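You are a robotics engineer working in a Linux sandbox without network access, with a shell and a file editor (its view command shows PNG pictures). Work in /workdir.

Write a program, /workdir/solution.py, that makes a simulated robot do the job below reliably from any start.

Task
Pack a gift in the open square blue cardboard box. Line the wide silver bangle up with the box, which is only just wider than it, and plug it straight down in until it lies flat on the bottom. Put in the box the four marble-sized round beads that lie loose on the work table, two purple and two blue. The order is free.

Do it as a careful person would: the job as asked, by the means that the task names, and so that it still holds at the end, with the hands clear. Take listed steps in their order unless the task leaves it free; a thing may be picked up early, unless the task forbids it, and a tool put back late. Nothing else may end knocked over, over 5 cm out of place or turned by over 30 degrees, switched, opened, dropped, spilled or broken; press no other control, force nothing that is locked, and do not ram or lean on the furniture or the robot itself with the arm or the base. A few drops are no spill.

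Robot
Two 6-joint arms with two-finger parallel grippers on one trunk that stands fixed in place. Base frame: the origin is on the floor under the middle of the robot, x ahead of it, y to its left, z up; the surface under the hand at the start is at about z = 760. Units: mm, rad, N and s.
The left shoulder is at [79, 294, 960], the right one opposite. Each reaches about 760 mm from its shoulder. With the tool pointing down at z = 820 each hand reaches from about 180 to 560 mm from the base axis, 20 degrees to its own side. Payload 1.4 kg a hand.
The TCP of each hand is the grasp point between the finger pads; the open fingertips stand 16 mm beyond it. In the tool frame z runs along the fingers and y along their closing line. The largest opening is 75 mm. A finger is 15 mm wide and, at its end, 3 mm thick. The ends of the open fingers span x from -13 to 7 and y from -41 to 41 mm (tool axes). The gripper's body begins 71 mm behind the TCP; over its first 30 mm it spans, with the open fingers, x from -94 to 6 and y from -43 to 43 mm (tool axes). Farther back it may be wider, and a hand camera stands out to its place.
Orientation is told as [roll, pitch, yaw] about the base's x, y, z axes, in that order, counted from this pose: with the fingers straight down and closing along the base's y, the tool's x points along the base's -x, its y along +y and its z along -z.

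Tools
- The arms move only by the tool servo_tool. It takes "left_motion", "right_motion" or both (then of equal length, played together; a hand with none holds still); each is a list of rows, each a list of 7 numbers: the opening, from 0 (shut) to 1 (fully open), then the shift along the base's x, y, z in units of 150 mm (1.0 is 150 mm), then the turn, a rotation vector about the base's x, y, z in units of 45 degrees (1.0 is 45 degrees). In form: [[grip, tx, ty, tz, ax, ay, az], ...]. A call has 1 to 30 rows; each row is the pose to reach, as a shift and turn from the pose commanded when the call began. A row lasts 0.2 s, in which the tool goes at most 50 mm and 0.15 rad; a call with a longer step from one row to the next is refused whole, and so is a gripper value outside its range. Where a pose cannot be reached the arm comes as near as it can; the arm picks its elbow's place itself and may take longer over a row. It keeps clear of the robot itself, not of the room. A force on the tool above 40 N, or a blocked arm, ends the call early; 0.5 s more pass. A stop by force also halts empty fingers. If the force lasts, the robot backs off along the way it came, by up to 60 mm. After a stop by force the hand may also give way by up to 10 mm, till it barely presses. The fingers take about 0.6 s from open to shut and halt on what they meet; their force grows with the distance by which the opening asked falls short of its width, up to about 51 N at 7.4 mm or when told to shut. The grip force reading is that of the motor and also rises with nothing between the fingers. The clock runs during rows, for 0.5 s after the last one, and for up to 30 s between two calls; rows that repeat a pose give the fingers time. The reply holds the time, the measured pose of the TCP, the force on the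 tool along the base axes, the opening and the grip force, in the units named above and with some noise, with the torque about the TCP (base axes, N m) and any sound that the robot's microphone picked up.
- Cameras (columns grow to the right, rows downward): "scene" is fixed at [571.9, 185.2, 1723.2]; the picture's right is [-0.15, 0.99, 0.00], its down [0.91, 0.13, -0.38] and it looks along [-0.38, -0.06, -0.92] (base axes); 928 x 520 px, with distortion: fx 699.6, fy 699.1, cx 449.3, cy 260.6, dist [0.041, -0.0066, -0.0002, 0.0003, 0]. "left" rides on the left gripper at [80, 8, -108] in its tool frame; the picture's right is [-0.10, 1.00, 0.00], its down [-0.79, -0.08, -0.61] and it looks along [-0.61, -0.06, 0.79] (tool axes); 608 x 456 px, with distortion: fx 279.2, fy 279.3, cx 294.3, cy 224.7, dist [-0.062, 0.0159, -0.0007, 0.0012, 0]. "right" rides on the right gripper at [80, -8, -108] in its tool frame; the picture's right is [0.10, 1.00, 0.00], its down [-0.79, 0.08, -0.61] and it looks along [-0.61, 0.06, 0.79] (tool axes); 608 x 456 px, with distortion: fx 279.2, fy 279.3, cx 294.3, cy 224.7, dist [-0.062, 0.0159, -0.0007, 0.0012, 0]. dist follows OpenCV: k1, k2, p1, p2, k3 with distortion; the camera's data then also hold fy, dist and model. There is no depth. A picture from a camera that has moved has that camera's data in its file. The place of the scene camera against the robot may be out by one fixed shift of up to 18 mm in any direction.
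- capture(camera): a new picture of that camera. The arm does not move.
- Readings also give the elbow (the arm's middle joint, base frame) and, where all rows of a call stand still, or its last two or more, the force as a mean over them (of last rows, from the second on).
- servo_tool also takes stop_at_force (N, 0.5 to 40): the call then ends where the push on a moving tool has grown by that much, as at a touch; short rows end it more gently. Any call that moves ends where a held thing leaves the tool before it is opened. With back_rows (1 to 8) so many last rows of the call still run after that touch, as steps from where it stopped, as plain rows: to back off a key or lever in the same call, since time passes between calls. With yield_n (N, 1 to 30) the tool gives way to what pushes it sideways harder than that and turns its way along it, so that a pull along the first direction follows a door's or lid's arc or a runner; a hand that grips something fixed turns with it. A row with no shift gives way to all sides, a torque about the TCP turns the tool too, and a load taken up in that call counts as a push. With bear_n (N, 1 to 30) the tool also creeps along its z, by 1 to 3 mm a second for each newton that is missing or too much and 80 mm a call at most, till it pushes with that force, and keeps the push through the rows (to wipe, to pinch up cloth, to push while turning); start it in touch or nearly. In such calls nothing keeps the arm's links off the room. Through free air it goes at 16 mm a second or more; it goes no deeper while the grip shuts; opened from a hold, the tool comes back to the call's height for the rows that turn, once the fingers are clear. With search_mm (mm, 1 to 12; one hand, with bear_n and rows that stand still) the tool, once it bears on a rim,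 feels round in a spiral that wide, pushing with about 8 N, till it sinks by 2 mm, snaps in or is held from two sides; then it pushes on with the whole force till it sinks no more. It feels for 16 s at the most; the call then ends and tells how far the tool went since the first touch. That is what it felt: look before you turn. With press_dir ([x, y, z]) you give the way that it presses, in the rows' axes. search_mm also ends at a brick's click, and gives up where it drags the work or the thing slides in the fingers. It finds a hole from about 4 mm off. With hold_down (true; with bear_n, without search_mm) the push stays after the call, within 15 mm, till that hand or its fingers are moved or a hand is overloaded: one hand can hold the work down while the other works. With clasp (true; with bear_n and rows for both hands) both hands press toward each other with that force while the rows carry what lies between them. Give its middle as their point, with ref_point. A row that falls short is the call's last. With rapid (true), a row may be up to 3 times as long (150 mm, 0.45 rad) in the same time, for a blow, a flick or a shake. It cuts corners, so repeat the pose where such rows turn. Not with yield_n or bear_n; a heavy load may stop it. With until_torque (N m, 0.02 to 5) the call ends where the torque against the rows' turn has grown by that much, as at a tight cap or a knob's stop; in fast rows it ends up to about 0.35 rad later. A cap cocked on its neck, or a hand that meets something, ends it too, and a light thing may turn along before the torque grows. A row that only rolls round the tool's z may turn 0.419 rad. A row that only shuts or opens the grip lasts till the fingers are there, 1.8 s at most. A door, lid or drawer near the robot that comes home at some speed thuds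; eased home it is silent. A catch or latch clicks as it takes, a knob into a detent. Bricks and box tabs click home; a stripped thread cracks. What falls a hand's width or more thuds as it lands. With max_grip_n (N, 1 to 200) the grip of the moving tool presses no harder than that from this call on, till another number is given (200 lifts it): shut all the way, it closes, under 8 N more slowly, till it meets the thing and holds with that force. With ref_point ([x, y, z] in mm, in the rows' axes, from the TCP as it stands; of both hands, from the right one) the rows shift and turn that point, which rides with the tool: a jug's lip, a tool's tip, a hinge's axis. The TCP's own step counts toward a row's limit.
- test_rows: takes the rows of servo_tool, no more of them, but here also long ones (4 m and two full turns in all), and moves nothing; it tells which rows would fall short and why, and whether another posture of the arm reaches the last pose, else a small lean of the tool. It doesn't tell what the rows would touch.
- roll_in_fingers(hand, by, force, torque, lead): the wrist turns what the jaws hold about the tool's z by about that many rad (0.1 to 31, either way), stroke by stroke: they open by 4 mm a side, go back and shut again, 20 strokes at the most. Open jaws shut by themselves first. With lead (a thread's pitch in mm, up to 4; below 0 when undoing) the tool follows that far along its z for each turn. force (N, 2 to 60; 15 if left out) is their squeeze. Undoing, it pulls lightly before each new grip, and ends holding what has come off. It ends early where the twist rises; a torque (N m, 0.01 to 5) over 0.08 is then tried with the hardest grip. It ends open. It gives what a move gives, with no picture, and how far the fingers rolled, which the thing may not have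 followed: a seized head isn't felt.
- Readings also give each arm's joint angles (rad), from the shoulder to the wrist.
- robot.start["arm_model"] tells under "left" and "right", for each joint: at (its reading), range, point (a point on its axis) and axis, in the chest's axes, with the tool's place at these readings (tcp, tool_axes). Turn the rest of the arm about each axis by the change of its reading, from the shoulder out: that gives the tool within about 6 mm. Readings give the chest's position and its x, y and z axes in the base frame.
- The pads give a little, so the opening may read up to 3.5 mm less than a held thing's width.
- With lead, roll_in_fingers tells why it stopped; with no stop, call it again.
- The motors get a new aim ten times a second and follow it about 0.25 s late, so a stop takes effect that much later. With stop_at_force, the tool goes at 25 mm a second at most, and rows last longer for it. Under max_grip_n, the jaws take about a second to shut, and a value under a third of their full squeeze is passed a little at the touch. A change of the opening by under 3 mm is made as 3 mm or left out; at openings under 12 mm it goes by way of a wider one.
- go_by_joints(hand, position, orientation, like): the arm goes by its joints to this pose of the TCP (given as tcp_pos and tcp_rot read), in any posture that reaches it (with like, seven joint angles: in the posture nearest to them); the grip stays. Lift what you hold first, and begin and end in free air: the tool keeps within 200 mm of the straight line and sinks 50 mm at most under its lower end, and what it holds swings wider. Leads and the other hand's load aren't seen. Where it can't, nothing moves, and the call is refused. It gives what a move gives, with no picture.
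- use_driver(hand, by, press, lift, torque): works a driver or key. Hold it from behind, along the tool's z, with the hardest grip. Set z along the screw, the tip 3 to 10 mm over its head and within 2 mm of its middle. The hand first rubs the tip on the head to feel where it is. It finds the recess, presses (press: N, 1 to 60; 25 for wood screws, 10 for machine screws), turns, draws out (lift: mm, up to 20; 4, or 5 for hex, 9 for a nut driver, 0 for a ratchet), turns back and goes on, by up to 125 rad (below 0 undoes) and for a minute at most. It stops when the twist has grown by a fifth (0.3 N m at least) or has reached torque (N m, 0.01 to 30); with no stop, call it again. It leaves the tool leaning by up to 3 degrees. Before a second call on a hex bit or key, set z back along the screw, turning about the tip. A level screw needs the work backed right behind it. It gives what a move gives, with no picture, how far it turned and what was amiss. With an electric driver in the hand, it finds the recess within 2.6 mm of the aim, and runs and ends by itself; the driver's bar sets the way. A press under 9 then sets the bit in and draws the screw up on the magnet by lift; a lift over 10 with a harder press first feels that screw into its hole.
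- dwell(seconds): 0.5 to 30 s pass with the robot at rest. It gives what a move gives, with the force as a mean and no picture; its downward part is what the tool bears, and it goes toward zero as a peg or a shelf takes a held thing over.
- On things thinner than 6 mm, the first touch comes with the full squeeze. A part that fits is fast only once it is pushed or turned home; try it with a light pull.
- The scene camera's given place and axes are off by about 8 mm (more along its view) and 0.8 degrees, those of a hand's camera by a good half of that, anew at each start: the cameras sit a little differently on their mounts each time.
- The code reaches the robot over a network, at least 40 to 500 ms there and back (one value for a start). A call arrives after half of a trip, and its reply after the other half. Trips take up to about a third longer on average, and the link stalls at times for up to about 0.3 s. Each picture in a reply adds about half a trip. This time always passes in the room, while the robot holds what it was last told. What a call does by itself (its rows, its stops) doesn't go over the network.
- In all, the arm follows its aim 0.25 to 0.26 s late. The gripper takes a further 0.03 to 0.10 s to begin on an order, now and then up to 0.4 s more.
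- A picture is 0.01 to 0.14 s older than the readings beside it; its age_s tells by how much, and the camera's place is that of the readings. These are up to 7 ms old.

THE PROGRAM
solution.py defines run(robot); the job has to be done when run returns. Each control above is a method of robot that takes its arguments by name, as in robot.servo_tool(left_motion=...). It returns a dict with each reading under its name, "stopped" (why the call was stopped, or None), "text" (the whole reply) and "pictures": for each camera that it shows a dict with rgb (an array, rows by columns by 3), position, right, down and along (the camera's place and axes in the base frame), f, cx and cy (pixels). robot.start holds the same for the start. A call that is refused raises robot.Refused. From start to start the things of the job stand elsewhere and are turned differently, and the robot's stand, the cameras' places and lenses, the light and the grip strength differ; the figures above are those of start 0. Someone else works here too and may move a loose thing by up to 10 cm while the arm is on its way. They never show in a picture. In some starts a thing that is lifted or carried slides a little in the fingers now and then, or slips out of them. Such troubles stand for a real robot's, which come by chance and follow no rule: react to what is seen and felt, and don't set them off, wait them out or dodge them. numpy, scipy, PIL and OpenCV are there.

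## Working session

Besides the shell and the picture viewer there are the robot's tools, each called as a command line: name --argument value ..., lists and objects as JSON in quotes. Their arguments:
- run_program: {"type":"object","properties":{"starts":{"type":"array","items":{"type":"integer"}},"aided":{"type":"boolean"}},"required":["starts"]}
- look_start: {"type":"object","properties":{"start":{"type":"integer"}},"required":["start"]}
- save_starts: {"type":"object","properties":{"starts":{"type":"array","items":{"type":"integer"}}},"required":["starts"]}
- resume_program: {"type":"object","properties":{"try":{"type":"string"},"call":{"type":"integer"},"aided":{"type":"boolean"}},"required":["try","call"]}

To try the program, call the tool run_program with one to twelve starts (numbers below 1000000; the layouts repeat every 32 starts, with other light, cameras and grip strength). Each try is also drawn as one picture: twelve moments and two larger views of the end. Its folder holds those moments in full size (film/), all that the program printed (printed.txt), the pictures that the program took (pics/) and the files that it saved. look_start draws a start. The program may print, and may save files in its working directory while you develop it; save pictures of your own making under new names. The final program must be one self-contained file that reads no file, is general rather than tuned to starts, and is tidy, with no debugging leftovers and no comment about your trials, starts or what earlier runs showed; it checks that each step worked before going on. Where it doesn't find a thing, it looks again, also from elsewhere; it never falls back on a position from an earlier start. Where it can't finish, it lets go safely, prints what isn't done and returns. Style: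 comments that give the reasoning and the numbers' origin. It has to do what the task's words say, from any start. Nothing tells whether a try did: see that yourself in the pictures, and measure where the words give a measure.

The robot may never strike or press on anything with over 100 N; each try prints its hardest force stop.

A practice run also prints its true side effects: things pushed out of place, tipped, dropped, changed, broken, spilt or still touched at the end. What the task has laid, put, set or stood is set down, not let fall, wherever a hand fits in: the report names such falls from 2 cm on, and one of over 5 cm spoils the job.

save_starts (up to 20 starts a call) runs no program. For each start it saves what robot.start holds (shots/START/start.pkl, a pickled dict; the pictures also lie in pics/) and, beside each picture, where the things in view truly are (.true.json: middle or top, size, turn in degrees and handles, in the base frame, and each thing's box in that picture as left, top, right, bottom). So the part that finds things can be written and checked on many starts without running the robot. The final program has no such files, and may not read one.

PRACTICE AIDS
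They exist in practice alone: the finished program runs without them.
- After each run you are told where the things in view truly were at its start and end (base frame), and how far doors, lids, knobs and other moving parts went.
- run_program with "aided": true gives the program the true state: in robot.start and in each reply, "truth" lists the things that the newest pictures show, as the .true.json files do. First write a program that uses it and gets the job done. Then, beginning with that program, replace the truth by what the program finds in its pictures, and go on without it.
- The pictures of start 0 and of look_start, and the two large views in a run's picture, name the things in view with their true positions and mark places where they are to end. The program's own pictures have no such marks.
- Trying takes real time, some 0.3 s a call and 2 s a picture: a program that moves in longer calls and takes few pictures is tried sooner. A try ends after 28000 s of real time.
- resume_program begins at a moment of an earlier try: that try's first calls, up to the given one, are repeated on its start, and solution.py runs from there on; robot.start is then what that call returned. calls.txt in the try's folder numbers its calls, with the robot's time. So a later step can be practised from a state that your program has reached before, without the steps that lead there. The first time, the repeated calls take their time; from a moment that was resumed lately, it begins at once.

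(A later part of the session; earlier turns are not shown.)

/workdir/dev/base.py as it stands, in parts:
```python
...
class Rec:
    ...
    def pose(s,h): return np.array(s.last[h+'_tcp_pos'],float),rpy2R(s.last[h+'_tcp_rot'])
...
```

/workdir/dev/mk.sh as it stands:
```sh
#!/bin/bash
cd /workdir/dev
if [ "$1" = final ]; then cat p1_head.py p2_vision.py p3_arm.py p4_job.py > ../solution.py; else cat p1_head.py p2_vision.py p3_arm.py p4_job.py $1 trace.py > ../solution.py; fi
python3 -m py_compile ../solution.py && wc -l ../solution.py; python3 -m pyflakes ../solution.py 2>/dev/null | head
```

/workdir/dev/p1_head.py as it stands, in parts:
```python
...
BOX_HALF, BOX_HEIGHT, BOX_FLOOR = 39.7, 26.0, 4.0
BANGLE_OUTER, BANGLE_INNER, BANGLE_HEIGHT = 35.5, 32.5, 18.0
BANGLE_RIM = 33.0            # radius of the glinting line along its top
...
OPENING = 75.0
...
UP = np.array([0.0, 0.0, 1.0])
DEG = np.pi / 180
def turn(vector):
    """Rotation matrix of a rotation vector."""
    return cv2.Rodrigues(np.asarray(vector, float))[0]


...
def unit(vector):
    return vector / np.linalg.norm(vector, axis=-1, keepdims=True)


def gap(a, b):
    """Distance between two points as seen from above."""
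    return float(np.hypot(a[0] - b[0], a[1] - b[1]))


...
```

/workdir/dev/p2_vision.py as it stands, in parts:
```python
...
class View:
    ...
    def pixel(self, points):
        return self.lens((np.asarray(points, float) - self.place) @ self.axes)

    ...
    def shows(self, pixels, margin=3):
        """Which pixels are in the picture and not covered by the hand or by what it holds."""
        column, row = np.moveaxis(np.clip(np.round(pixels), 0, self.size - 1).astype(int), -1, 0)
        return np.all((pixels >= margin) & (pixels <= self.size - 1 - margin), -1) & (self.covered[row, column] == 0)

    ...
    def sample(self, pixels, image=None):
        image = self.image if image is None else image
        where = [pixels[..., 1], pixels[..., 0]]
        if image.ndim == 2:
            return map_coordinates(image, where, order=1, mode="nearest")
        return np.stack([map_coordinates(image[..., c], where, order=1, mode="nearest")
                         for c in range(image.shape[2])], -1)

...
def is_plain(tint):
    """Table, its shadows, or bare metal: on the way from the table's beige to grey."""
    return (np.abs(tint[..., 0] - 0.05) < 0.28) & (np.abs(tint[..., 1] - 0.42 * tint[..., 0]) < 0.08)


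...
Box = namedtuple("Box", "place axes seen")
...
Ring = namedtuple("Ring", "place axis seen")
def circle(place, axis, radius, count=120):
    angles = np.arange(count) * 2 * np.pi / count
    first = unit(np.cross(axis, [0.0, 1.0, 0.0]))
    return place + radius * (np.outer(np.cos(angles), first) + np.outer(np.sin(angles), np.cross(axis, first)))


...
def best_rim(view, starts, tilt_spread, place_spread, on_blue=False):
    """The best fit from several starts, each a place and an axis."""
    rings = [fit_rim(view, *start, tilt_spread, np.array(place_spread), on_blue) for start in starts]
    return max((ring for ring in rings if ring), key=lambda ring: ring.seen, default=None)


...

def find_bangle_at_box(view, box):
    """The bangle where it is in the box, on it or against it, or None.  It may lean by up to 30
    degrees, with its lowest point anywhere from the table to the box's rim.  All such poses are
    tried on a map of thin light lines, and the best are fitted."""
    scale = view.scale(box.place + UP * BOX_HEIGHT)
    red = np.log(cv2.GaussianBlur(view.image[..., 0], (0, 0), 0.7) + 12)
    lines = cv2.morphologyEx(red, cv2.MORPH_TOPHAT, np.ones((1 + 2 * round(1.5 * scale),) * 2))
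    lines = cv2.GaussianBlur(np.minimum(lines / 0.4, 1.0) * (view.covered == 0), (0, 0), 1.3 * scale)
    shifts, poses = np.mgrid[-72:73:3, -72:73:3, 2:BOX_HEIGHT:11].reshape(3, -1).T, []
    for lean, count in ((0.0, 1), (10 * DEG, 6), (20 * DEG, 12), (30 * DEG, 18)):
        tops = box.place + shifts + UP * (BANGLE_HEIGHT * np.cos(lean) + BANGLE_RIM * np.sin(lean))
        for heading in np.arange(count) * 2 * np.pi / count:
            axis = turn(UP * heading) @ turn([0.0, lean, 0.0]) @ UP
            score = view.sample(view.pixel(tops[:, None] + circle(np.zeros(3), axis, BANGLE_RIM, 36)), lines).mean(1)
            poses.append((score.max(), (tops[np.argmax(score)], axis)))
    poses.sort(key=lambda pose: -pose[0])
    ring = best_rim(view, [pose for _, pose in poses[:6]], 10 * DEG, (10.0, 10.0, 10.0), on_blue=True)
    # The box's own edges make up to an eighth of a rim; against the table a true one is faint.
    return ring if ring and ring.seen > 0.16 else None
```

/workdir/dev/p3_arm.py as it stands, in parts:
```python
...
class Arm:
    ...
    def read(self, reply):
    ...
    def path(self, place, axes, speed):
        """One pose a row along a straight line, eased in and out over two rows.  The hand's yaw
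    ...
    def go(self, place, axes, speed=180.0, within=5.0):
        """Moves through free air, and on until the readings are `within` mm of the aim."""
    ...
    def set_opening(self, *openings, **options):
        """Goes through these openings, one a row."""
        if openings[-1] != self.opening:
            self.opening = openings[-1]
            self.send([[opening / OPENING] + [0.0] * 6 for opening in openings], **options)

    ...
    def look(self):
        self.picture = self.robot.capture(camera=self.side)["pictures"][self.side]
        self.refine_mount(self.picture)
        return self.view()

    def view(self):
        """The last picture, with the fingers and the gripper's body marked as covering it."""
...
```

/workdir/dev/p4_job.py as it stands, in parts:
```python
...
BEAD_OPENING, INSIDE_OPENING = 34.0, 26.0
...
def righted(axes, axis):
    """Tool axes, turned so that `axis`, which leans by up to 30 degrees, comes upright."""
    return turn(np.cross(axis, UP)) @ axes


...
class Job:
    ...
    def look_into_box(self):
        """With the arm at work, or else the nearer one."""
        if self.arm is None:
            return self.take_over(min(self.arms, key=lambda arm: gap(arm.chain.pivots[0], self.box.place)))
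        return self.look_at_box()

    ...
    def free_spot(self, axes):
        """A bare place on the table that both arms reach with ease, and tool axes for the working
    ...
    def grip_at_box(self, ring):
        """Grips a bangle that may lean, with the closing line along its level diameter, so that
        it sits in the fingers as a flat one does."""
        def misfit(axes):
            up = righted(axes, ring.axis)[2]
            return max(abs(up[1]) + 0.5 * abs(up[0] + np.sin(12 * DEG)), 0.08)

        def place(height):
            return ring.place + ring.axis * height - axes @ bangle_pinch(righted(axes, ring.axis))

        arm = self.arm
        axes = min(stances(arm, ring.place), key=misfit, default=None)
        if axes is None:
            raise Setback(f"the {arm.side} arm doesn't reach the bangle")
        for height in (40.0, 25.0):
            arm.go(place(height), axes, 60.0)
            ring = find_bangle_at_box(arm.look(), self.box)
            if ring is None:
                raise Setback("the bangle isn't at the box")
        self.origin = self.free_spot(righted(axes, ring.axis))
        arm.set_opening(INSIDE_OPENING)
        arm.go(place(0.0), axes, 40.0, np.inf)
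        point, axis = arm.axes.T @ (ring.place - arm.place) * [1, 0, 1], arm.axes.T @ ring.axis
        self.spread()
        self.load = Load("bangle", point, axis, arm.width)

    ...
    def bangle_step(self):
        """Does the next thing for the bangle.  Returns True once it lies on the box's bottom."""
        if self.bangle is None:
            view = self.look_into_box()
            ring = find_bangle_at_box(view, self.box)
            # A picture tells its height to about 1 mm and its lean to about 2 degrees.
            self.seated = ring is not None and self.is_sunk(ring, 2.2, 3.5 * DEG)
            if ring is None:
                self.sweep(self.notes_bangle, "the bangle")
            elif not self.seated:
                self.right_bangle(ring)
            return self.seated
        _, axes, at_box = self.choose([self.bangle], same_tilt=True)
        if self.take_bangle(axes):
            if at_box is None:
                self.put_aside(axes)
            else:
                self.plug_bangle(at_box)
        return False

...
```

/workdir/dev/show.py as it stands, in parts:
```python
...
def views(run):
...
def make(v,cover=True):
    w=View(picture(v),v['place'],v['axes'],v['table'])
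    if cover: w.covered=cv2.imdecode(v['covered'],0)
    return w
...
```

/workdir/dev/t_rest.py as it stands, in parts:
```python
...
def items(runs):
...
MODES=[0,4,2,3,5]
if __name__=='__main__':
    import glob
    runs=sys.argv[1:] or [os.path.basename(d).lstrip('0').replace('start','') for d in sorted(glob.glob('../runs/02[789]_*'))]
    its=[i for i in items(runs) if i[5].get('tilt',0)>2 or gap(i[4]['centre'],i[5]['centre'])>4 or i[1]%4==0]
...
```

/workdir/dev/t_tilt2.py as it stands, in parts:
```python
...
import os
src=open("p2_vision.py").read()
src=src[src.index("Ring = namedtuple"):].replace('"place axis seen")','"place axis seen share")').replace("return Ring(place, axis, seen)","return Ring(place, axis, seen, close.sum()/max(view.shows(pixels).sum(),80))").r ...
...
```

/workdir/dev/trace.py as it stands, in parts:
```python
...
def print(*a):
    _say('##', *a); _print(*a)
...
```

```bash
cat /tmp/bash_jobs.1000/b07df5af4ed8/stdout /tmp/bash_jobs.1000/b07df5af4ed8/stderr | tail -75
```

```text
2
<string>:53: RuntimeWarning: invalid value encountered in divide
27_1    27 h true [-28  50  24]  27 |    5    5   -0 0.41 |    5    3   -6 0.41 |    5    6   -2 0.41 |    6    0    3 0.27 |    5    5    3 0.63 |    5    7   -3 0.41 | 1.8s
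27_1    33 F true [-28  50  24]  27 |    0   -1    8 0.31 |    3    1    3 0.27 |    4    6  -16 0.27 |    4    0    3 0.24 |    2    6   -7 0.40 |    1    1   -4 0.27 | 2.0s
27_1    38 h true [-28  50  24]  27 |    2    0   11 0.47 |    4    1    1 0.46 |    4    1    2 0.46 |    3    0    3 0.35 |    7    5    3 0.67 |    4    1    2 0.46 | 1.7s
27_1    60 F true [-57  47  22]  24 |    2    1    4 0.29 |    2    3   -2 0.22 |    1    3    5 0.23 |    3    3   -4 0.18 |    3    3   -4 0.43 |    7   13    4 0.24 | 1.7s
27_1    63 h true [-57  47  22]  24 |    1   -0   -6 0.47 |    1   -1   -6 0.46 |    1    1   -7 0.46 |    2    3   -4 0.31 |    2    3   -4 0.65 |    1    1   -7 0.46 | 1.9s
27_1    65 h true [-57  47  22]  24 |    3    2   -9 0.38 |    4    2   -9 0.38 |    2    1   -8 0.40 |    4    3   -4 0.25 |    5    3   -4 0.68 |    2    1   -8 0.40 | 1.9s
27_1   123 F true [-46  43  23]  26 |    8  -13   -2 0.34 |    4   16   -1 0.30 |    7   27    5 0.27 |    2    6    4 0.28 |    3    6    4 0.47 |    4    7  -16 0.26 | 2.0s
27_1   126 h true [-46  43  23]  26 |        None         |        None         |        None         |  100   12  -26 0.03 |  100   12  -26 0.05 |        None         | 2.0s
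27_1   129 h true [-46  43  23]  26 |        None         |        None         |        None         |  111   -3   -6 0.02 |  120   22    4 0.08 |        None         | 1.8s
27_1   177 F true [ 0  0 24]     20 |    1    1   -0 0.69 |    1    1   -0 0.69 |    1    2   -1 0.69 |    1    6   -0 0.38 |    1    6   -0 0.50 |    1    1    1 0.69 | 2.0s
27_2    30 h true [ 1  2 27]     24 |    8   -1    1 0.49 |    8   -1    1 0.49 |    8   -1    1 0.49 |    9   -3    6 0.32 |    9   -3    6 0.56 |    8   -2    1 0.49 | 2.1s
27_2    34 F true [ 1  2 27]     24 |    3    2   -1 0.67 |    3    2   -1 0.67 |    2    2   -0 0.67 |    4    3   -4 0.45 |    4    3   -4 0.54 |    2    2   -1 0.67 | 2.1s
27_4    31 h true [ 3 14 26]     23 |   10   -6   -1 0.32 |    8    2    3 0.30 |   18   15   -1 0.28 |   13   14    7 0.20 |   13   14    7 0.32 |    8    3    1 0.31 | 2.3s
27_4    36 F true [ 3 14 26]     23 |    0    1    1 0.39 |    0    1    1 0.38 |    0    0    1 0.39 |    3    4   -3 0.28 |    3    4   -3 0.36 |    1    1    0 0.38 | 2.3s
27_4    39 h true [ 3 14 26]     23 |        None         |        None         |        None         |  101    9  -23 0.03 |  101    9  -23 0.05 |        None         | 1.6s
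27_5    28 h true [ 1 18 27]     25 |    5    2    2 0.46 |    4    1    2 0.46 |    4    2    2 0.47 |    1   -3    5 0.22 |    1   -3    5 0.41 |    4    2    2 0.47 | 2.0s
27_5    32 F true [ 1 18 27]     25 |    2    2    1 0.61 |    2    2    1 0.61 |    1    0    0 0.61 |    5    8    5 0.33 |    1   -3    5 0.51 |    1    0    0 0.61 | 1.9s
27_5    38 h true [ 1 18 27]     25 |        None         |        None         |        None         |  100    8  -25 0.79 |  100    8  -25 0.79 |        None         | 33.5s
27_6    46 h true [-1  0 29]     10 |    7   -1   -1 0.27 |    7   -1    2 0.31 |    7   -1    2 0.31 |    6   -4    0 0.26 |    6   -4    0 0.45 |    7   -1   -0 0.26 | 2.0s
27_6    58 F true [-1  0 29]     10 |   10    9    3 0.25 |    6    5    1 0.26 |    7    7    2 0.25 |    8    6    0 0.12 |    7    6    0 0.43 |    3    2    4 0.26 | 2.0s
27_6    73 F true [ 1  1 15]      4 |    1   -0    0 0.93 |    1   -0    0 0.93 |    1   -0    1 0.93 |    1   -1   -4 0.49 |    1   -1   -4 0.50 |    1   -0    1 0.93 | 1.9s
27_6    88 F true [ 0  0 13]      0 |    1   -0    1 0.92 |    1   -0    1 0.92 |    1    0    1 0.92 |    0    1    0 0.42 |    0    1    0 0.44 |    1    0    1 0.92 | 1.8s
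27_7    28 h true [ 1  2 27]     13 |    4    1    1 0.61 |    4    1    1 0.61 |    4    0    2 0.60 |    4   -2   -3 0.48 |    5    3   -3 0.57 |    4    1    1 0.62 | 2.4s
27_7    32 F true [ 1  2 27]     13 |    2    2   -1 0.51 |    2    2   -1 0.51 |    2    1   -1 0.50 |    1   -2   -3 0.29 |    4    3   -3 0.44 |    2    2   -1 0.51 | 1.8s
27_7    38 h true [ 1  2 27]     13 |        None         |        None         |        None         |   92    8  -13 0.09 |   92    8  -13 0.09 |        None         | 33.1s
28_1    28 h true [ 3 57 36]      3 |    2    2    1 0.33 |    2    2    2 0.33 |    1    1    1 0.32 |    0   -1   -3 0.17 |    0   -1   -3 0.46 |    2    2    2 0.33 | 2.0s
28_1    32 F true [ 3 60 25]     29 |    1   -2   -6 0.20 |    8   10   -7 0.20 |    8   11   -8 0.19 |    8   10   -9 0.18 |    4    4    1 0.39 |    8   11   -8 0.19 | 2.0s
28_1    35 h true [ 3 60 25]     29 |        None         |        None         |        None         |  136   10  -29 0.05 |  136   10  -29 0.07 |        None         | 30.2s
28_1    38 h true [ 3 60 25]     29 |        None         |        None         |        None         |   56   -1    1 0.03 |   42   -1    1 0.07 |        None         | 1.5s
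28_2    31 h true [-1  1 23]     18 |    8    0   -1 0.55 |    8    0   -0 0.54 |    8    0   -0 0.54 |    8    2    2 0.33 |    6   -3    2 0.46 |    8    0    0 0.54 | 1.8s
28_2    35 F true [-1  1 23]     18 |    1    2   -2 0.71 |    1    2   -2 0.71 |    2    1   -3 0.70 |    1    2    2 0.44 |    1    2    2 0.52 |    1    2   -2 0.70 | 1.8s
28_2    39 h true [-1  1 23]     18 |    2    3   -0 0.62 |    2    3   -1 0.62 |    2    3   -1 0.61 |    6    7    2 0.34 |    6    7    2 0.45 |    2    3    0 0.62 | 1.6s
28_4    59 F true [ 1  0 29]     13 |    2    2   -1 0.72 |    2    2   -1 0.72 |    2    2   -1 0.72 |    3    1   -3 0.36 |    2    1   -3 0.46 |    2    2   -1 0.72 | 1.9s
28_4    61 h true [ 1  0 29]     13 |    6    1   -1 0.77 |    6    1   -1 0.77 |    6    1   -1 0.77 |    8    1   -3 0.42 |    8    1   -3 0.55 |    6    1   -1 0.77 | 1.8s
28_4    63 h true [ 1  0 29]     13 |    6   -0   -1 0.69 |    6   -0   -1 0.69 |    6    0   -0 0.71 |    8    1   -3 0.50 |    8    1   -3 0.67 |    6    0   -0 0.71 | 1.8s
28_5    27 h true [ 0 18 27]     25 |    5    1    1 0.50 |    4    0    2 0.47 |    4    0    1 0.47 |   26   23    5 0.18 |    2   -3    5 0.36 |    4    0    1 0.47 | 1.8s
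28_5    31 F true [ 0 18 27]     25 |    1    1   -0 0.63 |    1    2    0 0.62 |    1   -0    0 0.62 |    2   -3    5 0.36 |    2   -3    5 0.56 |    1   -0    0 0.62 | 1.8s
28_5    35 h true [ 0 18 27]     25 |    4   -0   -1 0.53 |    4    0   -0 0.52 |    4   -0    1 0.51 |    4   -3    5 0.39 |    4   -3    5 0.61 |    5    1   -1 0.52 | 1.9s
28_7    27 h true [ 2  2 25]     11 |    2    0    1 0.68 |    2    1    1 0.67 |    2    0    2 0.68 |    3   -0   -1 0.45 |    3   -0   -1 0.54 |    3   -1    2 0.71 | 1.7s
28_7    31 F true [ 2  2 25]     11 |    2    1   -1 0.60 |    2    1   -1 0.60 |    2    1   -1 0.60 |    0   -0   -1 0.33 |    4    5   -1 0.49 |    2    0   -2 0.60 | 1.6s
28_7    35 h true [ 2  2 25]     11 |    2    1   -0 0.65 |    2    1   -0 0.65 |    2    1   -0 0.65 |    3   -0   -1 0.30 |    1   -6  -11 0.44 |    3    2    0 0.65 | 2.0s
28_7    52 F true [ 0 -1 13]      0 |    1   -0    1 0.83 |    1    0    1 0.84 |    1    2    3 0.83 |    1    1    0 0.58 |    1    1    0 0.58 |    1    2    3 0.83 | 1.7s
29_0    27 h true [53 26 26]     31 |    3    2    2 0.20 |    3    2    2 0.21 |   63   20   -4 0.13 |   62   19   -1 0.16 |    7    3   -1 0.48 |    4    3    2 0.21 | 2.2s
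29_0    31 F true [53 26 26]     31 |    5    2   -0 0.23 |    5    2   -0 0.24 |    5    2   -0 0.24 |    7    3   -1 0.13 |    2   -2   -1 0.46 |    5    2   -0 0.22 | 2.2s
29_0    33 h true [53 26 26]     31 |        None         |    6    4    6 0.12 |    5    3    3 0.11 |    4    3   -1 0.11 |    3   -2   -1 0.51 |    5    3    3 0.11 | 2.0s
29_1    28 h true [-30  46  24]  28 |    7   -1    1 0.42 |    5    6   -1 0.43 |    5    6    0 0.43 |    7    1   -8 0.27 |    6    5    2 0.60 |    5    6    0 0.43 | 1.9s
29_1    32 F true [-30  46  24]  28 |    5   -8   -2 0.34 |    4   -3    4 0.29 |    3   -0    3 0.28 |    2    1   -8 0.17 |    2    0    2 0.39 |    3   -0    3 0.28 | 1.8s
29_1    34 h true [-30  46  24]  28 |        None         |   56  -12  -23 0.12 |   60   -9  -18 0.11 |   60   -9  -18 0.21 |  129   11  -18 0.37 |    2    2   -4 0.09 | 1.7s
29_12   44 F true [ 0  0 13]      0 |    1    1    1 0.87 |    1    1    1 0.87 |    2    3    2 0.87 |    0    1    0 0.50 |    0    1    0 0.50 |    2    3    2 0.87 | 1.7s
29_2    32 h true [ 4 33 35]      0 |    3    2    2 0.29 |    3    2    2 0.30 |    4    3    2 0.30 |   18    5   30 0.16 |   70   10   30 0.43 |    2    1    1 0.29 | 1.6s
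29_2    36 F true [ 4 33 35]      0 |   17  -16    6 0.26 |    3   -5    5 0.23 |    2   -2    6 0.23 |    2    0    0 0.15 |    2    0    0 0.52 |    5    0    7 0.23 | 1.7s
29_2    42 h true [ 4 33 35]      0 |   17  -24   12 0.23 |    6   -6    1 0.22 |    1   -3    4 0.16 |   80   10   30 0.18 |    1    0    0 0.47 |    7   -0   10 0.22 | 1.9s
29_2    49 F true [-6 41 27]     34 |  104   15    1 0.21 |  103   16   -9 0.12 |  106   11  -14 0.11 |  105    8  -14 0.10 |    4    2   -4 0.51 |    4    3    1 0.09 | 1.6s
29_2    51 h true [-6 41 27]     34 |        None         |        None         |        None         |   91    8  -34 0.47 |   91    8  -34 0.48 |        None         | 30.8s
29_2    57 h true [-6 41 27]     34 |  107   22    3 0.20 |   58   25   -3 0.11 |   58   23   -4 0.10 |   98   14  -14 0.16 |   98   14  -14 0.30 |   58   25   -4 0.13 | 1.7s
29_3    61 h true [ 0  1 24]     20 |    1    1    0 0.56 |    1    1    0 0.56 |    1    1    0 0.56 |    1    1   -0 0.39 |    1    1   -0 0.49 |    1    1    0 0.56 | 1.6s
29_3    65 F true [ 0  1 24]     20 |    2    1    0 0.63 |    2    1    0 0.63 |    2    1    0 0.62 |    2   -4   -0 0.37 |    6    6   -0 0.49 |    2    1   -1 0.62 | 1.6s
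29_3    67 h true [ 0  1 24]     20 |    1   -4   -7 0.47 |    0    1    2 0.56 |    0    1    1 0.56 |    4    0   10 0.35 |    4    0   10 0.47 |    0    1    1 0.56 | 1.6s
29_3    85 F true [-1  2 24]     19 |    1   -1   -1 0.52 |    1   -1   -1 0.52 |    1    0    0 0.53 |    4    1    1 0.30 |    1    1    1 0.45 |    1   -0   -2 0.52 | 1.9s
29_3    87 h true [-1  2 24]     19 |    2   -3   -3 0.58 |    2   -3   -3 0.58 |    2   -3   -2 0.56 |    4   -4    1 0.32 |    3    1    1 0.48 |    2   -2   -3 0.58 | 1.9s
29_3    89 h true [-1  2 24]     19 |    1   -2   -3 0.52 |    1   -2   -3 0.52 |    2   -3   -2 0.52 |    4   -4    1 0.41 |    4   -4    1 0.52 |    2   -3   -2 0.52 | 1.8s
29_3   105 F true [-1  1 19]      9 |    0   -1   -1 0.84 |    0   -1   -1 0.82 |    0   -1   -0 0.83 |    0   -4    1 0.44 |    0   -4    1 0.48 |    1   -1   -1 0.82 | 1.6s
29_3   107 h true [-1  1 19]      9 |    1   -2   -0 0.79 |    1   -2   -1 0.78 |    0   -2   -1 0.78 |    0   -4    1 0.44 |    0   -4    1 0.51 |    0   -2   -1 0.78 | 1.7s
29_3   109 h true [-1  1 19]      9 |    2   -1    0 0.80 |    2   -1    0 0.80 |    3   -1    1 0.80 |    0   -4    1 0.54 |    0   -4    1 0.56 |    2   -1    0 0.80 | 1.7s
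29_3   127 F true [ 0  0 14]      3 |    1    0   -1 0.91 |    1    0   -1 0.90 |    1    0   -1 0.90 |    0    0   -3 0.52 |    0    0   -3 0.53 |    1    0   -1 0.90 | 1.8s
29_4    33 h true [ 5 15 26]     24 |   13  -11   -4 0.40 |    8   -1   -0 0.37 |    8    2    2 0.33 |    8    3    6 0.21 |    8    3    6 0.34 |    8    1    2 0.35 | 2.1s
29_4    38 F true [ 4 15 26]     24 |    0    0    0 0.33 |    1    2    2 0.34 |    0   -0    0 0.33 |    1   -1   -4 0.27 |    1   -1   -4 0.35 |    0   -0   -0 0.33 | 2.0s
29_4    40 h true [ 4 15 26]     24 |    3    2    2 0.54 |    3    2    2 0.54 |    2    1    2 0.54 |    8   -1  -14 0.36 |    4   -2    6 0.54 |    2    1    2 0.54 | 1.7s
29_4   100 F true [ 0  0 13]      0 |    1    1    1 0.87 |    2    2    1 0.87 |    2    3    1 0.87 |    0    1    0 0.44 |    0    1    0 0.44 |    2    2    1 0.87 | 1.6s

real	9m47.063s
user	18m15.303s
sys	1m6.949s
```

```bash
cd /workdir/dev && cp p2_vision.py p2_v7.py && cp p4_job.py p4_v7.py && python3 - <<'EOF'
s=open('p2_vision.py').read()
i=s.index('def find_bangle_at_box')
s=s[:i]+'''def resting_places(box, axis):
    """Where the middle of the bangle's top can be when it has this axis and the box holds it:
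    with its underside on the box's walls but not under the table, or at any depth in the mouth."""
    edge = circle(np.zeros(3), axis, BANGLE_RIM, 36)
    shifts = np.mgrid[-72:73:3, -72:73:3].reshape(2, -1).T
    outward = np.abs((shifts[:, None] + edge[:, :2]) @ box.axes[:2, :2]).max(-1)
    heights = BOX_HEIGHT - np.where(np.abs(outward - BOX_HALF + 1) < 3, edge[:, 2], np.inf).min(1)
    in_mouth = np.mgrid[-9:10:3, -9:10:3, BOX_FLOOR:BOX_HEIGHT:4].reshape(3, -1).T
    undersides = np.vstack([np.c_[shifts, heights], in_mouth])
    return box.place + undersides[undersides[:, 2] + edge[:, 2].min() > -4] + axis * BANGLE_HEIGHT


def find_bangle_at_box(view, box):
    """The bangle where it is in the box, on it or against it, leaning by up to 30 degrees; or None.

    Against the box its top is a thin light line, against the table hardly more than an edge.  All
    poses in which it could rest are tried on a map of both, and the best ones are fitted."""
    scale = view.focal[0] / np.linalg.norm(box.place + UP * BOX_HEIGHT - view.place)
    red = np.log(cv2.GaussianBlur(view.image[..., 0], (0, 0), 0.7) + 12)
    lines = cv2.morphologyEx(red, cv2.MORPH_TOPHAT, np.ones((1 + 2 * round(1.5 * scale),) * 2))
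    edges = cv2.morphologyEx(red, cv2.MORPH_GRADIENT, np.ones((3, 3)))
    edges *= cv2.erode(is_plain(view.tint).astype(np.uint8), np.ones((5, 5)))
    marks = cv2.GaussianBlur(np.minimum(np.maximum(lines, edges) / 0.4, 1.0) * (view.covered == 0), (0, 0), 1.3 * scale)
    poses = []
    for lean, count in ((0.0, 1), (10 * DEG, 6), (20 * DEG, 12), (30 * DEG, 18)):
        for heading in np.arange(count) * 2 * np.pi / count:
            axis = turn(UP * heading) @ turn([0.0, lean, 0.0]) @ UP
            tops = resting_places(box, axis)
            pixels = view.pixel(tops[:, None] + circle(np.zeros(3), axis, BANGLE_RIM, 36))
            # Any straight edge would pass for a rim that is seen edge-on.
            score = (view.sample(pixels, marks) * view.shows(pixels)).mean(1) * (unit(view.place - tops) @ axis > 0.2)
            poses.append((score.max(), (tops[np.argmax(score)], axis)))
    poses.sort(key=lambda pose: -pose[0])
    ring = best_rim(view, [pose for _, pose in poses[:6]], 10 * DEG, (10.0, 10.0, 10.0), on_blue=True)
    if ring and ring.seen > 0.33:
        return ring
    return Ring(*poses[0][1], -poses[0][0])
'''
open('p2_vision.py','w').write(s)
EOF
cat > t_rest2.py <<'EOF'
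from t_rest import *
def negs(runs):
    for run in runs:
        V,log=views(run); T={e[1]:e[3].get('truth') or [] for e in log[1:] if e[0]=='capture'}
        for n,v in sorted(V.items()):
            b=v.get('before',v)
            boxes=[x for k,x in b['found'] if k=='Box']
            if b['pic']['f']<500 and boxes:
                yield run,n,b,Box(*boxes[-1]); break
def neg(it):
    run,n,b,box=it; r=find_bangle_at_box(make(b),box)
    return f'{run}:{r.seen:.2f}' if r else f'{run}:-'
def pos(it):
    run,n,b,box,tb,tr,first=it
    w=make(b); true=np.array(tr['centre'])-tb['centre']+UP*13; out=f"{run:6s}{n:4d} {'F' if first else 'h'} {str(true.round().astype(int)):13s}{tr.get('tilt',0):3.0f} |"
    t=time.process_time(); r=find_bangle_at_box(w,box); t=time.process_time()-t
    if r is None: return out+' None'
    e=r.place-r.axis*9-box.place-true
    return out+f' {np.hypot(*e[:2]):3.0f} {e[2]:3.0f} {np.arccos(r.axis[2])/DEG-tr.get("tilt",0):3.0f} {r.seen:5.2f} {t:.1f}s'
if __name__=='__main__':
    import glob
    R=lambda p:[os.path.basename(d).lstrip('0').replace('start','') for d in sorted(glob.glob('../runs/'+p))]
    cv2.setNumThreads(1)
    with Pool(2) as p:
        print(' '.join(p.map(neg,list(negs(R('02[3-9]_*'))))))
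        o=p.map(pos,[i for i in items(R('02[789]_*')) if i[5].get('tilt',0)>2 or gap(i[4]['centre'],i[5]['centre'])>4 or i[1]%4==0])
        h=(len(o)+1)//2
        for a,b in zip(o[:h],o[h:]+['']): print(f'{a:56s}  {b}')
EOF
time OMP_NUM_THREADS=1 python3 t_rest2.py
```

```text
Traceback (most recent call last):
  File "/workdir/dev/t_rest2.py", line 25, in <module>
    print(' '.join(p.map(neg,list(negs(R('02[3-9]_*'))))))
                             ~~~~^^^^^^^^^^^^^^^^^^^^^^
  File "/workdir/dev/t_rest2.py", line 4, in negs
    V,log=views(run); T={e[1]:e[3].get('truth') or [] for e in log[1:] if e[0]=='capture'}
          ~~~~~^^^^^
  File "/workdir/dev/show.py", line 6, in views
    d=rundir(run); T=pickle.load(open(d+'/trace.pkl','rb')); out={}
                                 ~~~~^^^^^^^^^^^^^^^^^^^^^
FileNotFoundError: [Errno 2] No such file or directory: '/workdir/runs/023_start39/trace.pkl'

real	0m0.452s
user	0m0.372s
sys	0m0.071s
```

```bash
cd /workdir/dev && sed -i "s#sorted(glob.glob('../runs/'+p))\]#sorted(glob.glob('../runs/'+p)) if os.path.exists(d+'/trace.pkl')]#" t_rest2.py && time OMP_NUM_THREADS=1 python3 t_rest2.py
```

```text
25_32:-0.20 25_33:-0.26 25_35:-0.19 25_36:-0.21 25_37:-0.17 25_44:-0.17 25_45:-0.20 25_46:-0.29 25_47:-0.45 26_64:-0.21 26_65:-0.33 26_66:-0.31 26_67:-0.19 26_68:-0.18 26_69:-0.18 26_70:-0.24 26_71:-0.18 27_0:-0.21 27_1:-0.23 27_2:-0.41 27_3:-0.18 27_4:-0.20 27_5:-0.18 27_6:-0.22 27_7:-0.18 28_1:-0.11 28_2:-0.27 28_4:-0.20 28_5:-0.17 28_6:-0.23 28_7:-0.17 29_0:-0.21 29_1:-0.22 29_12:-0.17 29_13:-0.26 29_2:-0.24 29_3:-0.18 29_4:-0.20 29_5:-0.17
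27_1    27 h [-28  50  24] 27 |   5   5  -0  0.41 0.9s    28_5    27 h [ 0 18 27]    25 |   5   1   1  0.51 1.3s
27_1    33 F [-28  50  24] 27 |   7  16 -17 -0.25 0.8s    28_5    31 F [ 0 18 27]    25 |   1   2   0  0.62 0.8s
27_1    38 h [-28  50  24] 27 |   4   1   1  0.46 0.9s    28_5    35 h [ 0 18 27]    25 |   4  -0  -1  0.52 0.9s
27_1    60 F [-57  47  22] 24 |   8  14  -4 -0.29 0.8s    28_7    27 h [ 2  2 25]    11 |   2   0   1  0.67 0.7s
27_1    63 h [-57  47  22] 24 |   1  -0  -7  0.47 1.0s    28_7    31 F [ 2  2 25]    11 |   2   1  -1  0.60 0.8s
27_1    65 h [-57  47  22] 24 |   3   2  -9  0.38 0.9s    28_7    35 h [ 2  2 25]    11 |   2   1  -0  0.65 0.8s
27_1   123 F [-46  43  23] 26 |   4   6  -6 -0.27 0.8s    28_7    52 F [ 0 -1 13]     0 |   1   0   1  0.84 0.7s
27_1   126 h [-46  43  23] 26 | 100  12 -26 -0.00 0.9s    29_0    27 h [53 26 26]    31 |   5   3  -1 -0.52 1.0s
27_1   129 h [-46  43  23] 26 | 111  -2   4 -0.03 0.5s    29_0    31 F [53 26 26]    31 |   5   3  -1 -0.43 1.2s
27_1   177 F [ 0  0 24]    20 |   1   1  -0  0.69 0.7s    29_0    33 h [53 26 26]    31 |   2   0  -1 -0.55 0.9s
27_2    30 h [ 1  2 27]    24 |   7  -1   1  0.49 0.9s    29_1    28 h [-30  46  24] 28 |   5   5   0  0.44 1.1s
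27_2    34 F [ 1  2 27]    24 |   3   3  -1  0.67 0.9s    29_1    32 F [-30  46  24] 28 |   6  26   2 -0.27 0.9s
27_4    31 h [ 3 14 26]    23 |   9   8   7 -0.32 1.0s    29_1    34 h [-30  46  24] 28 |  12   0   2 -0.34 1.1s
27_4    36 F [ 3 14 26]    23 |   0   1   1  0.38 1.0s    29_12   44 F [ 0  0 13]     0 |   1   1   1  0.87 0.7s
27_4    39 h [ 3 14 26]    23 | 101   9 -23 -0.00 0.6s    29_2    32 h [ 4 33 35]     0 |  78  -2  30 -0.46 0.6s
27_5    28 h [ 1 18 27]    25 |   4   2   2  0.46 0.9s    29_2    36 F [ 4 33 35]     0 |   2   0   0 -0.52 1.3s
27_5    32 F [ 1 18 27]    25 |   2   2   1  0.61 0.7s    29_2    42 h [ 4 33 35]     0 |   3   0   0 -0.48 0.8s
27_5    38 h [ 1 18 27]    25 | 100   8 -25 -0.00 32.4s   29_2    49 F [-6 41 27]    34 |   4   4  -4 -0.49 0.8s
27_6    46 h [-1  0 29]    10 |   9  -4   0 -0.49 1.1s    29_2    51 h [-6 41 27]    34 | 101   7 -14 -0.34 1.1s
27_6    58 F [-1  0 29]    10 |   1  -0   0 -0.47 0.9s    29_2    57 h [-6 41 27]    34 |  99  15 -14 -0.28 0.9s
27_6    73 F [ 1  1 15]     4 |   1  -0   0  0.93 0.8s    29_3    61 h [ 0  1 24]    20 |   1   1   0  0.56 0.8s
27_6    88 F [ 0  0 13]     0 |   1  -0   2  0.92 0.7s    29_3    65 F [ 0  1 24]    20 |   2   1   0  0.63 0.7s
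27_7    28 h [ 1  2 27]    13 |   4   1   1  0.62 0.9s    29_3    67 h [ 0  1 24]    20 |   0   1   2  0.56 0.8s
27_7    32 F [ 1  2 27]    13 |   2   2  -1  0.51 0.8s    29_3    85 F [-1  2 24]    19 |   1  -1  -1  0.52 0.8s
27_7    38 h [ 1  2 27]    13 |  92   8 -13 -0.00 32.9s   29_3    87 h [-1  2 24]    19 |   2  -3  -3  0.59 0.7s
28_1    28 h [ 3 57 36]     3 |   0  -1  -3 -0.47 1.0s    29_3    89 h [-1  2 24]    19 |   2  -2  -2  0.53 0.8s
28_1    32 F [ 3 60 25]    29 |   3   4   1 -0.30 0.9s    29_3   105 F [-1  1 19]     9 |   0  -1  -1  0.82 0.8s
28_1    35 h [ 3 60 25]    29 | 136  10 -29 -0.00 33.0s   29_3   107 h [-1  1 19]     9 |   1  -2  -1  0.79 0.8s
28_1    38 h [ 3 60 25]    29 |  57  -4   1 -0.02 0.6s    29_3   109 h [-1  1 19]     9 |   2  -1   0  0.80 0.8s
28_2    31 h [-1  1 23]    18 |   8   0  -1  0.56 0.9s    29_3   127 F [ 0  0 14]     3 |   1   0  -1  0.91 0.8s
28_2    35 F [-1  1 23]    18 |   1   1  -2  0.71 0.7s    29_4    33 h [ 5 15 26]    24 |   8  -1  -0  0.37 1.1s
28_2    39 h [-1  1 23]    18 |   2   3  -0  0.61 0.7s    29_4    38 F [ 4 15 26]    24 |   2   3   6 -0.29 1.1s
28_4    59 F [ 1  0 29]    13 |   2   2  -1  0.71 0.8s    29_4    40 h [ 4 15 26]    24 |   3   2   2  0.54 0.8s
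28_4    61 h [ 1  0 29]    13 |   6   1  -1  0.77 0.8s    29_4   100 F [ 0  0 13]     0 |   1   1   1  0.87 0.7s
28_4    63 h [ 1  0 29]    13 |   6   0  -1  0.70 0.8s    <string>:53: RuntimeWarning: invalid value encountered in divide
<string>:53: RuntimeWarning: invalid value encountered in divide

real	1m33.837s
user	3m2.138s
sys	0m1.340s
```

```bash
cd /workdir/dev && python3 - <<'EOF'
s=open('p2_vision.py').read()
s=s.replace('''    with its underside on the box's walls but not under the table, or at any depth in the mouth."""''',
'''    at any depth in the mouth, or lying on the walls, no higher than when flat and not in the table."""''')
s=s.replace('''    undersides = np.vstack([np.c_[shifts, heights], in_mouth])
''','''    undersides = np.vstack([np.c_[shifts, heights][heights < BOX_HEIGHT + 4], in_mouth])
''')
s=s.replace('''            # Any straight edge would pass for a rim that is seen edge-on.
            score = (view.sample(pixels, marks) * view.shows(pixels)).mean(1) * (unit(view.place - tops) @ axis > 0.2)
''','''            shown = view.shows(pixels)
            score = (view.sample(pixels, marks) * shown).sum(1) / np.maximum(shown.sum(1), 24)
            # Any straight edge would pass for a rim that is seen edge-on.
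            score *= unit(view.place - tops) @ axis > 0.2
''')
s=s.replace('''    ring = best_rim(view, [pose for _, pose in poses[:6]], 10 * DEG, (10.0, 10.0, 10.0), on_blue=True)
    if ring and ring.seen > 0.33:
        return ring
    return Ring(*poses[0][1], -poses[0][0])
''','''    # The box's own edges score about 0.2.  Where too little of a line is seen, a fit would stray.
    if poses[0][0] < 0.24:
        return None
    ring = best_rim(view, [pose for _, pose in poses[:6]], 10 * DEG, (10.0, 10.0, 10.0), on_blue=True)
    return ring if ring and ring.seen > 0.35 else Ring(*poses[0][1], -poses[0][0])
''')
open('p2_vision.py','w').write(s)
EOF
time OMP_NUM_THREADS=1 python3 t_rest2.py > o.txt; head -1 o.txt; tail -n +2 o.txt | sed 's/\(.\{56\}\)  /\1\n/' | grep -E "None|-0\.[0-9][0-9]|Warn"; echo; tail -n +2 o.txt | sed 's/\(.\{56\}\)  /\1\n/' | grep -E " 0 \|"
```

```text
25_32:-0.25 25_33:-0.35 25_35:- 25_36:- 25_37:- 25_44:- 25_45:- 25_46:-0.28 25_47:-0.51 26_64:- 26_65:-0.44 26_66:-0.31 26_67:- 26_68:- 26_69:- 26_70:- 26_71:- 27_0:- 27_1:-0.28 27_2:-0.46 27_3:- 27_4:- 27_5:- 27_6:- 27_7:- 28_1:- 28_2:-0.30 28_4:- 28_5:- 28_6:- 28_7:- 29_0:- 29_1:-0.28 29_12:- 29_13:- 29_2:-0.34 29_3:- 29_4:-0.24 29_5:-
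27_1    33 F [-28  50  24] 27 |   2   7  -7 -0.37 0.6s  
27_1    60 F [-57  47  22] 24 |   8  14  -4 -0.43 0.7s  
27_1   123 F [-46  43  23] 26 |   4   6  -6 -0.41 0.7s  
27_1   126 h [-46  43  23] 26 | None                    
29_0    27 h [53 26 26]    31 |   5   3  -1 -0.52 0.8s
27_1   129 h [-46  43  23] 26 | None                    
29_0    31 F [53 26 26]    31 |   5   3  -1 -0.49 1.2s
29_0    33 h [53 26 26]    31 |   2   0  -1 -0.55 0.8s
29_1    32 F [-30  46  24] 28 |   6  12 -18 -0.39 0.7s
27_4    31 h [ 3 14 26]    23 |   9   8   7 -0.37 0.9s  
29_1    34 h [-30  46  24] 28 | 136   5  -8 -0.40 0.6s
27_4    39 h [ 3 14 26]    23 | None                    
29_2    32 h [ 4 33 35]     0 |  78  -2  30 -0.46 0.4s
29_2    36 F [ 4 33 35]     0 |   2   0   0 -0.59 0.6s
29_2    42 h [ 4 33 35]     0 |   3   0   0 -0.48 0.6s
27_5    38 h [ 1 18 27]    25 | None                    
29_2    49 F [-6 41 27]    34 |   4   4  -4 -0.53 0.5s
27_6    46 h [-1  0 29]    10 |   9  -4   0 -0.53 0.9s  
29_2    51 h [-6 41 27]    34 | 101   7 -14 -0.34 0.9s
27_6    58 F [-1  0 29]    10 |   1  -0   0 -0.48 0.7s  
29_2    57 h [-6 41 27]    34 |  90   3 -14 -0.27 0.5s
27_7    38 h [ 1  2 27]    13 | None                    
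28_1    28 h [ 3 57 36]     3 |   0  -1  -3 -0.50 0.9s  
28_1    32 F [ 3 60 25]    29 |   3   4   1 -0.42 0.7s  
28_1    35 h [ 3 60 25]    29 | None                    
28_1    38 h [ 3 60 25]    29 | None                    
29_4    38 F [ 4 15 26]    24 |   2   3   6 -0.29 0.9s

28_7    52 F [ 0 -1 13]     0 |   1   0   1  0.84 0.6s
29_12   44 F [ 0  0 13]     0 |   1   1   1  0.87 0.6s
29_2    32 h [ 4 33 35]     0 |  78  -2  30 -0.46 0.4s
29_2    36 F [ 4 33 35]     0 |   2   0   0 -0.59 0.6s
29_2    42 h [ 4 33 35]     0 |   3   0   0 -0.48 0.6s
27_6    88 F [ 0  0 13]     0 |   1  -0   2  0.92 0.5s  
29_4   100 F [ 0  0 13]     0 |   1   1   1  0.87 0.5s
real	0m32.439s
user	1m0.971s
sys	0m0.848s
```

```bash
cd /workdir/dev && python3 - <<'EOF'
s=open('p2_vision.py').read()
a=s.index('def resting_places'); b=s.index('def find_bangle_at_box')
s=s[:a]+'''def resting_places(box, axis):
    """Where the middle of the bangle's top can be when it has this axis and the box holds it: at
    any depth in the mouth, flat on the walls, or leaning on them from the table or the floor."""
    edge = circle(np.zeros(3), axis, BANGLE_RIM, 36)
    shifts = np.mgrid[-72:73:3, -72:73:3].reshape(2, -1).T
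    outward = np.abs((shifts[:, None] + edge[:, :2]) @ box.axes[:2, :2]).max(-1)
    heights = BOX_HEIGHT - np.where(np.abs(outward - BOX_HALF + 1) < 3, edge[:, 2], np.inf).min(1)
    lowest = heights + edge[:, 2].min()
    on_walls = np.c_[shifts, heights][(lowest > -4) & ((lowest < BOX_FLOOR + 5) | (axis[2] == 1))]
    in_mouth = np.mgrid[-9:10:3, -9:10:3, BOX_FLOOR - edge[:, 2].min():BOX_HEIGHT:4].reshape(3, -1).T
    return box.place + np.vstack([on_walls, in_mouth]) + axis * BANGLE_HEIGHT


'''+s[b:]
open('p2_vision.py','w').write(s)
EOF
time OMP_NUM_THREADS=1 python3 t_rest2.py > o.txt; head -1 o.txt; tail -n +2 o.txt | sed 's/\(.\{56\}\)  /\1\n/' | grep -E "\-0\.[0-9][0-9]|Warn"; echo; tail -n +2 o.txt | sed 's/\(.\{56\}\)  /\1\n/' | grep -E "None" | cut -c1-14 | tr '\n' ' '
```

```text
25_32:-0.25 25_33:-0.28 25_35:- 25_36:- 25_37:- 25_44:- 25_45:- 25_46:-0.24 25_47:-0.51 26_64:- 26_65:-0.43 26_66:-0.31 26_67:- 26_68:- 26_69:- 26_70:- 26_71:- 27_0:- 27_1:-0.26 27_2:-0.38 27_3:- 27_4:- 27_5:- 27_6:- 27_7:- 28_1:- 28_2:- 28_4:- 28_5:- 28_6:- 28_7:- 29_0:- 29_1:-0.26 29_12:- 29_13:- 29_2:- 29_3:- 29_4:-0.24 29_5:-
28_5    27 h [ 0 18 27]    25 |  11   8 -25 -0.31 0.9s
27_1    33 F [-28  50  24] 27 |   1   3  -7 -0.36 0.5s  
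27_1    60 F [-57  47  22] 24 |   3   5  -4 -0.41 0.6s  
27_1   123 F [-46  43  23] 26 |   4   6  -6 -0.41 0.7s  
29_0    27 h [53 26 26]    31 |   5   3  -1 -0.52 0.7s
29_0    31 F [53 26 26]    31 |   5   3  -1 -0.49 1.1s
29_0    33 h [53 26 26]    31 |   2   0  -1 -0.55 0.7s
29_1    32 F [-30  46  24] 28 |   3   1   2 -0.39 0.6s
27_4    31 h [ 3 14 26]    23 |   7   6   7 -0.36 0.9s  
29_1    34 h [-30  46  24] 28 | 136   5  -8 -0.40 0.5s
29_2    32 h [ 4 33 35]     0 |  78  -2  30 -0.46 0.3s
29_2    36 F [ 4 33 35]     0 |   2   0   0 -0.59 0.4s
29_2    42 h [ 4 33 35]     0 |   3   0   0 -0.48 0.6s
29_2    49 F [-6 41 27]    34 |   4   4  -4 -0.53 0.3s
27_6    46 h [-1  0 29]    10 |   9   2   0 -0.53 0.8s  
29_2    51 h [-6 41 27]    34 | 100   6  -4 -0.29 0.5s
27_6    58 F [-1  0 29]    10 |   7   6   0 -0.48 0.6s  
29_2    57 h [-6 41 27]    34 | 102  -0 -14 -0.25 0.3s
28_1    28 h [ 3 57 36]     3 |   0  -1  -3 -0.50 0.9s  
28_1    32 F [ 3 60 25]    29 |   3   4   1 -0.42 0.7s  
29_4    38 F [ 4 15 26]    24 |   2   3   6 -0.29 0.8s

27_1   126 h [ 27_1   129 h [ 27_4    39 h [ 27_5    38 h [ 27_7    38 h [ 28_1    35 h [ 28_1    38 h [ 
real	0m26.845s
user	0m51.150s
sys	0m0.888s
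```

```bash
cd /workdir/dev && python3 - <<'EOF'
s=open('p2_vision.py').read()
s=s.replace("Ring(*poses[0][1], -poses[0][0])","Ring(*poses[0][1], 0.0)")
open('p2_vision.py','w').write(s)
s=open('p4_job.py').read()
old=s[s.index("        for height in (40.0, 25.0):\n"):s.index("        arm.go(place(0.0), axes, 40.0, np.inf)")]
new='''        for height, opening in ((45.0, OPENING), (25.0, INSIDE_OPENING)):
            arm.set_opening(opening)
            arm.go(place(height), axes, 60.0)
            # From here it may be seen almost edge-on; then the earlier look has to do.
            again = find_bangle_at_box(arm.look(), self.box)
            if again and gap(again.place, ring.place) < 20:
                ring = again
        self.origin = self.free_spot(righted(axes, ring.axis))
'''
s=s.replace(old,new)
old=s[s.index("        if self.bangle is None:\n            view = self.look_into_box()"):s.index("            # A picture tells its height")]
new='''        if self.bangle is None:
            # Only a bangle that has been in the hand can be in or on the box.
            ring = None if self.origin is None else find_bangle_at_box(self.look_into_box(), self.box)
'''
s=s.replace(old,new)
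open('p4_job.py','w').write(s)
EOF
grep -n "def bangle_step" -A22 p4_job.py; ./mk.sh inject.py
```

```text
509:    def bangle_step(self):
510-        """Does the next thing for the bangle.  Returns True once it lies on the box's bottom."""
511-        if self.bangle is None:
512-            # Only a bangle that has been in the hand can be in or on the box.
513-            ring = None if self.origin is None else find_bangle_at_box(self.look_into_box(), self.box)
514-            # A picture tells its height to about 1 mm and its lean to about 2 degrees.
515-            self.seated = ring is not None and self.is_sunk(ring, 2.2, 3.5 * DEG)
516-            if ring is None:
517-                self.sweep(self.notes_bangle, "the bangle")
518-            elif not self.seated:
519-                self.right_bangle(ring)
520-            return self.seated
521-        _, axes, at_box = self.choose([self.bangle], same_tilt=True)
522-        if self.take_bangle(axes):
523-            if at_box is None:
524-                self.put_aside(axes)
525-            else:
526-                self.plug_bangle(at_box)
527-        return False
528-
529-    # ---- the beads
530-
531-    def see_bead(self, near, within):
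1684 ../solution.py
```

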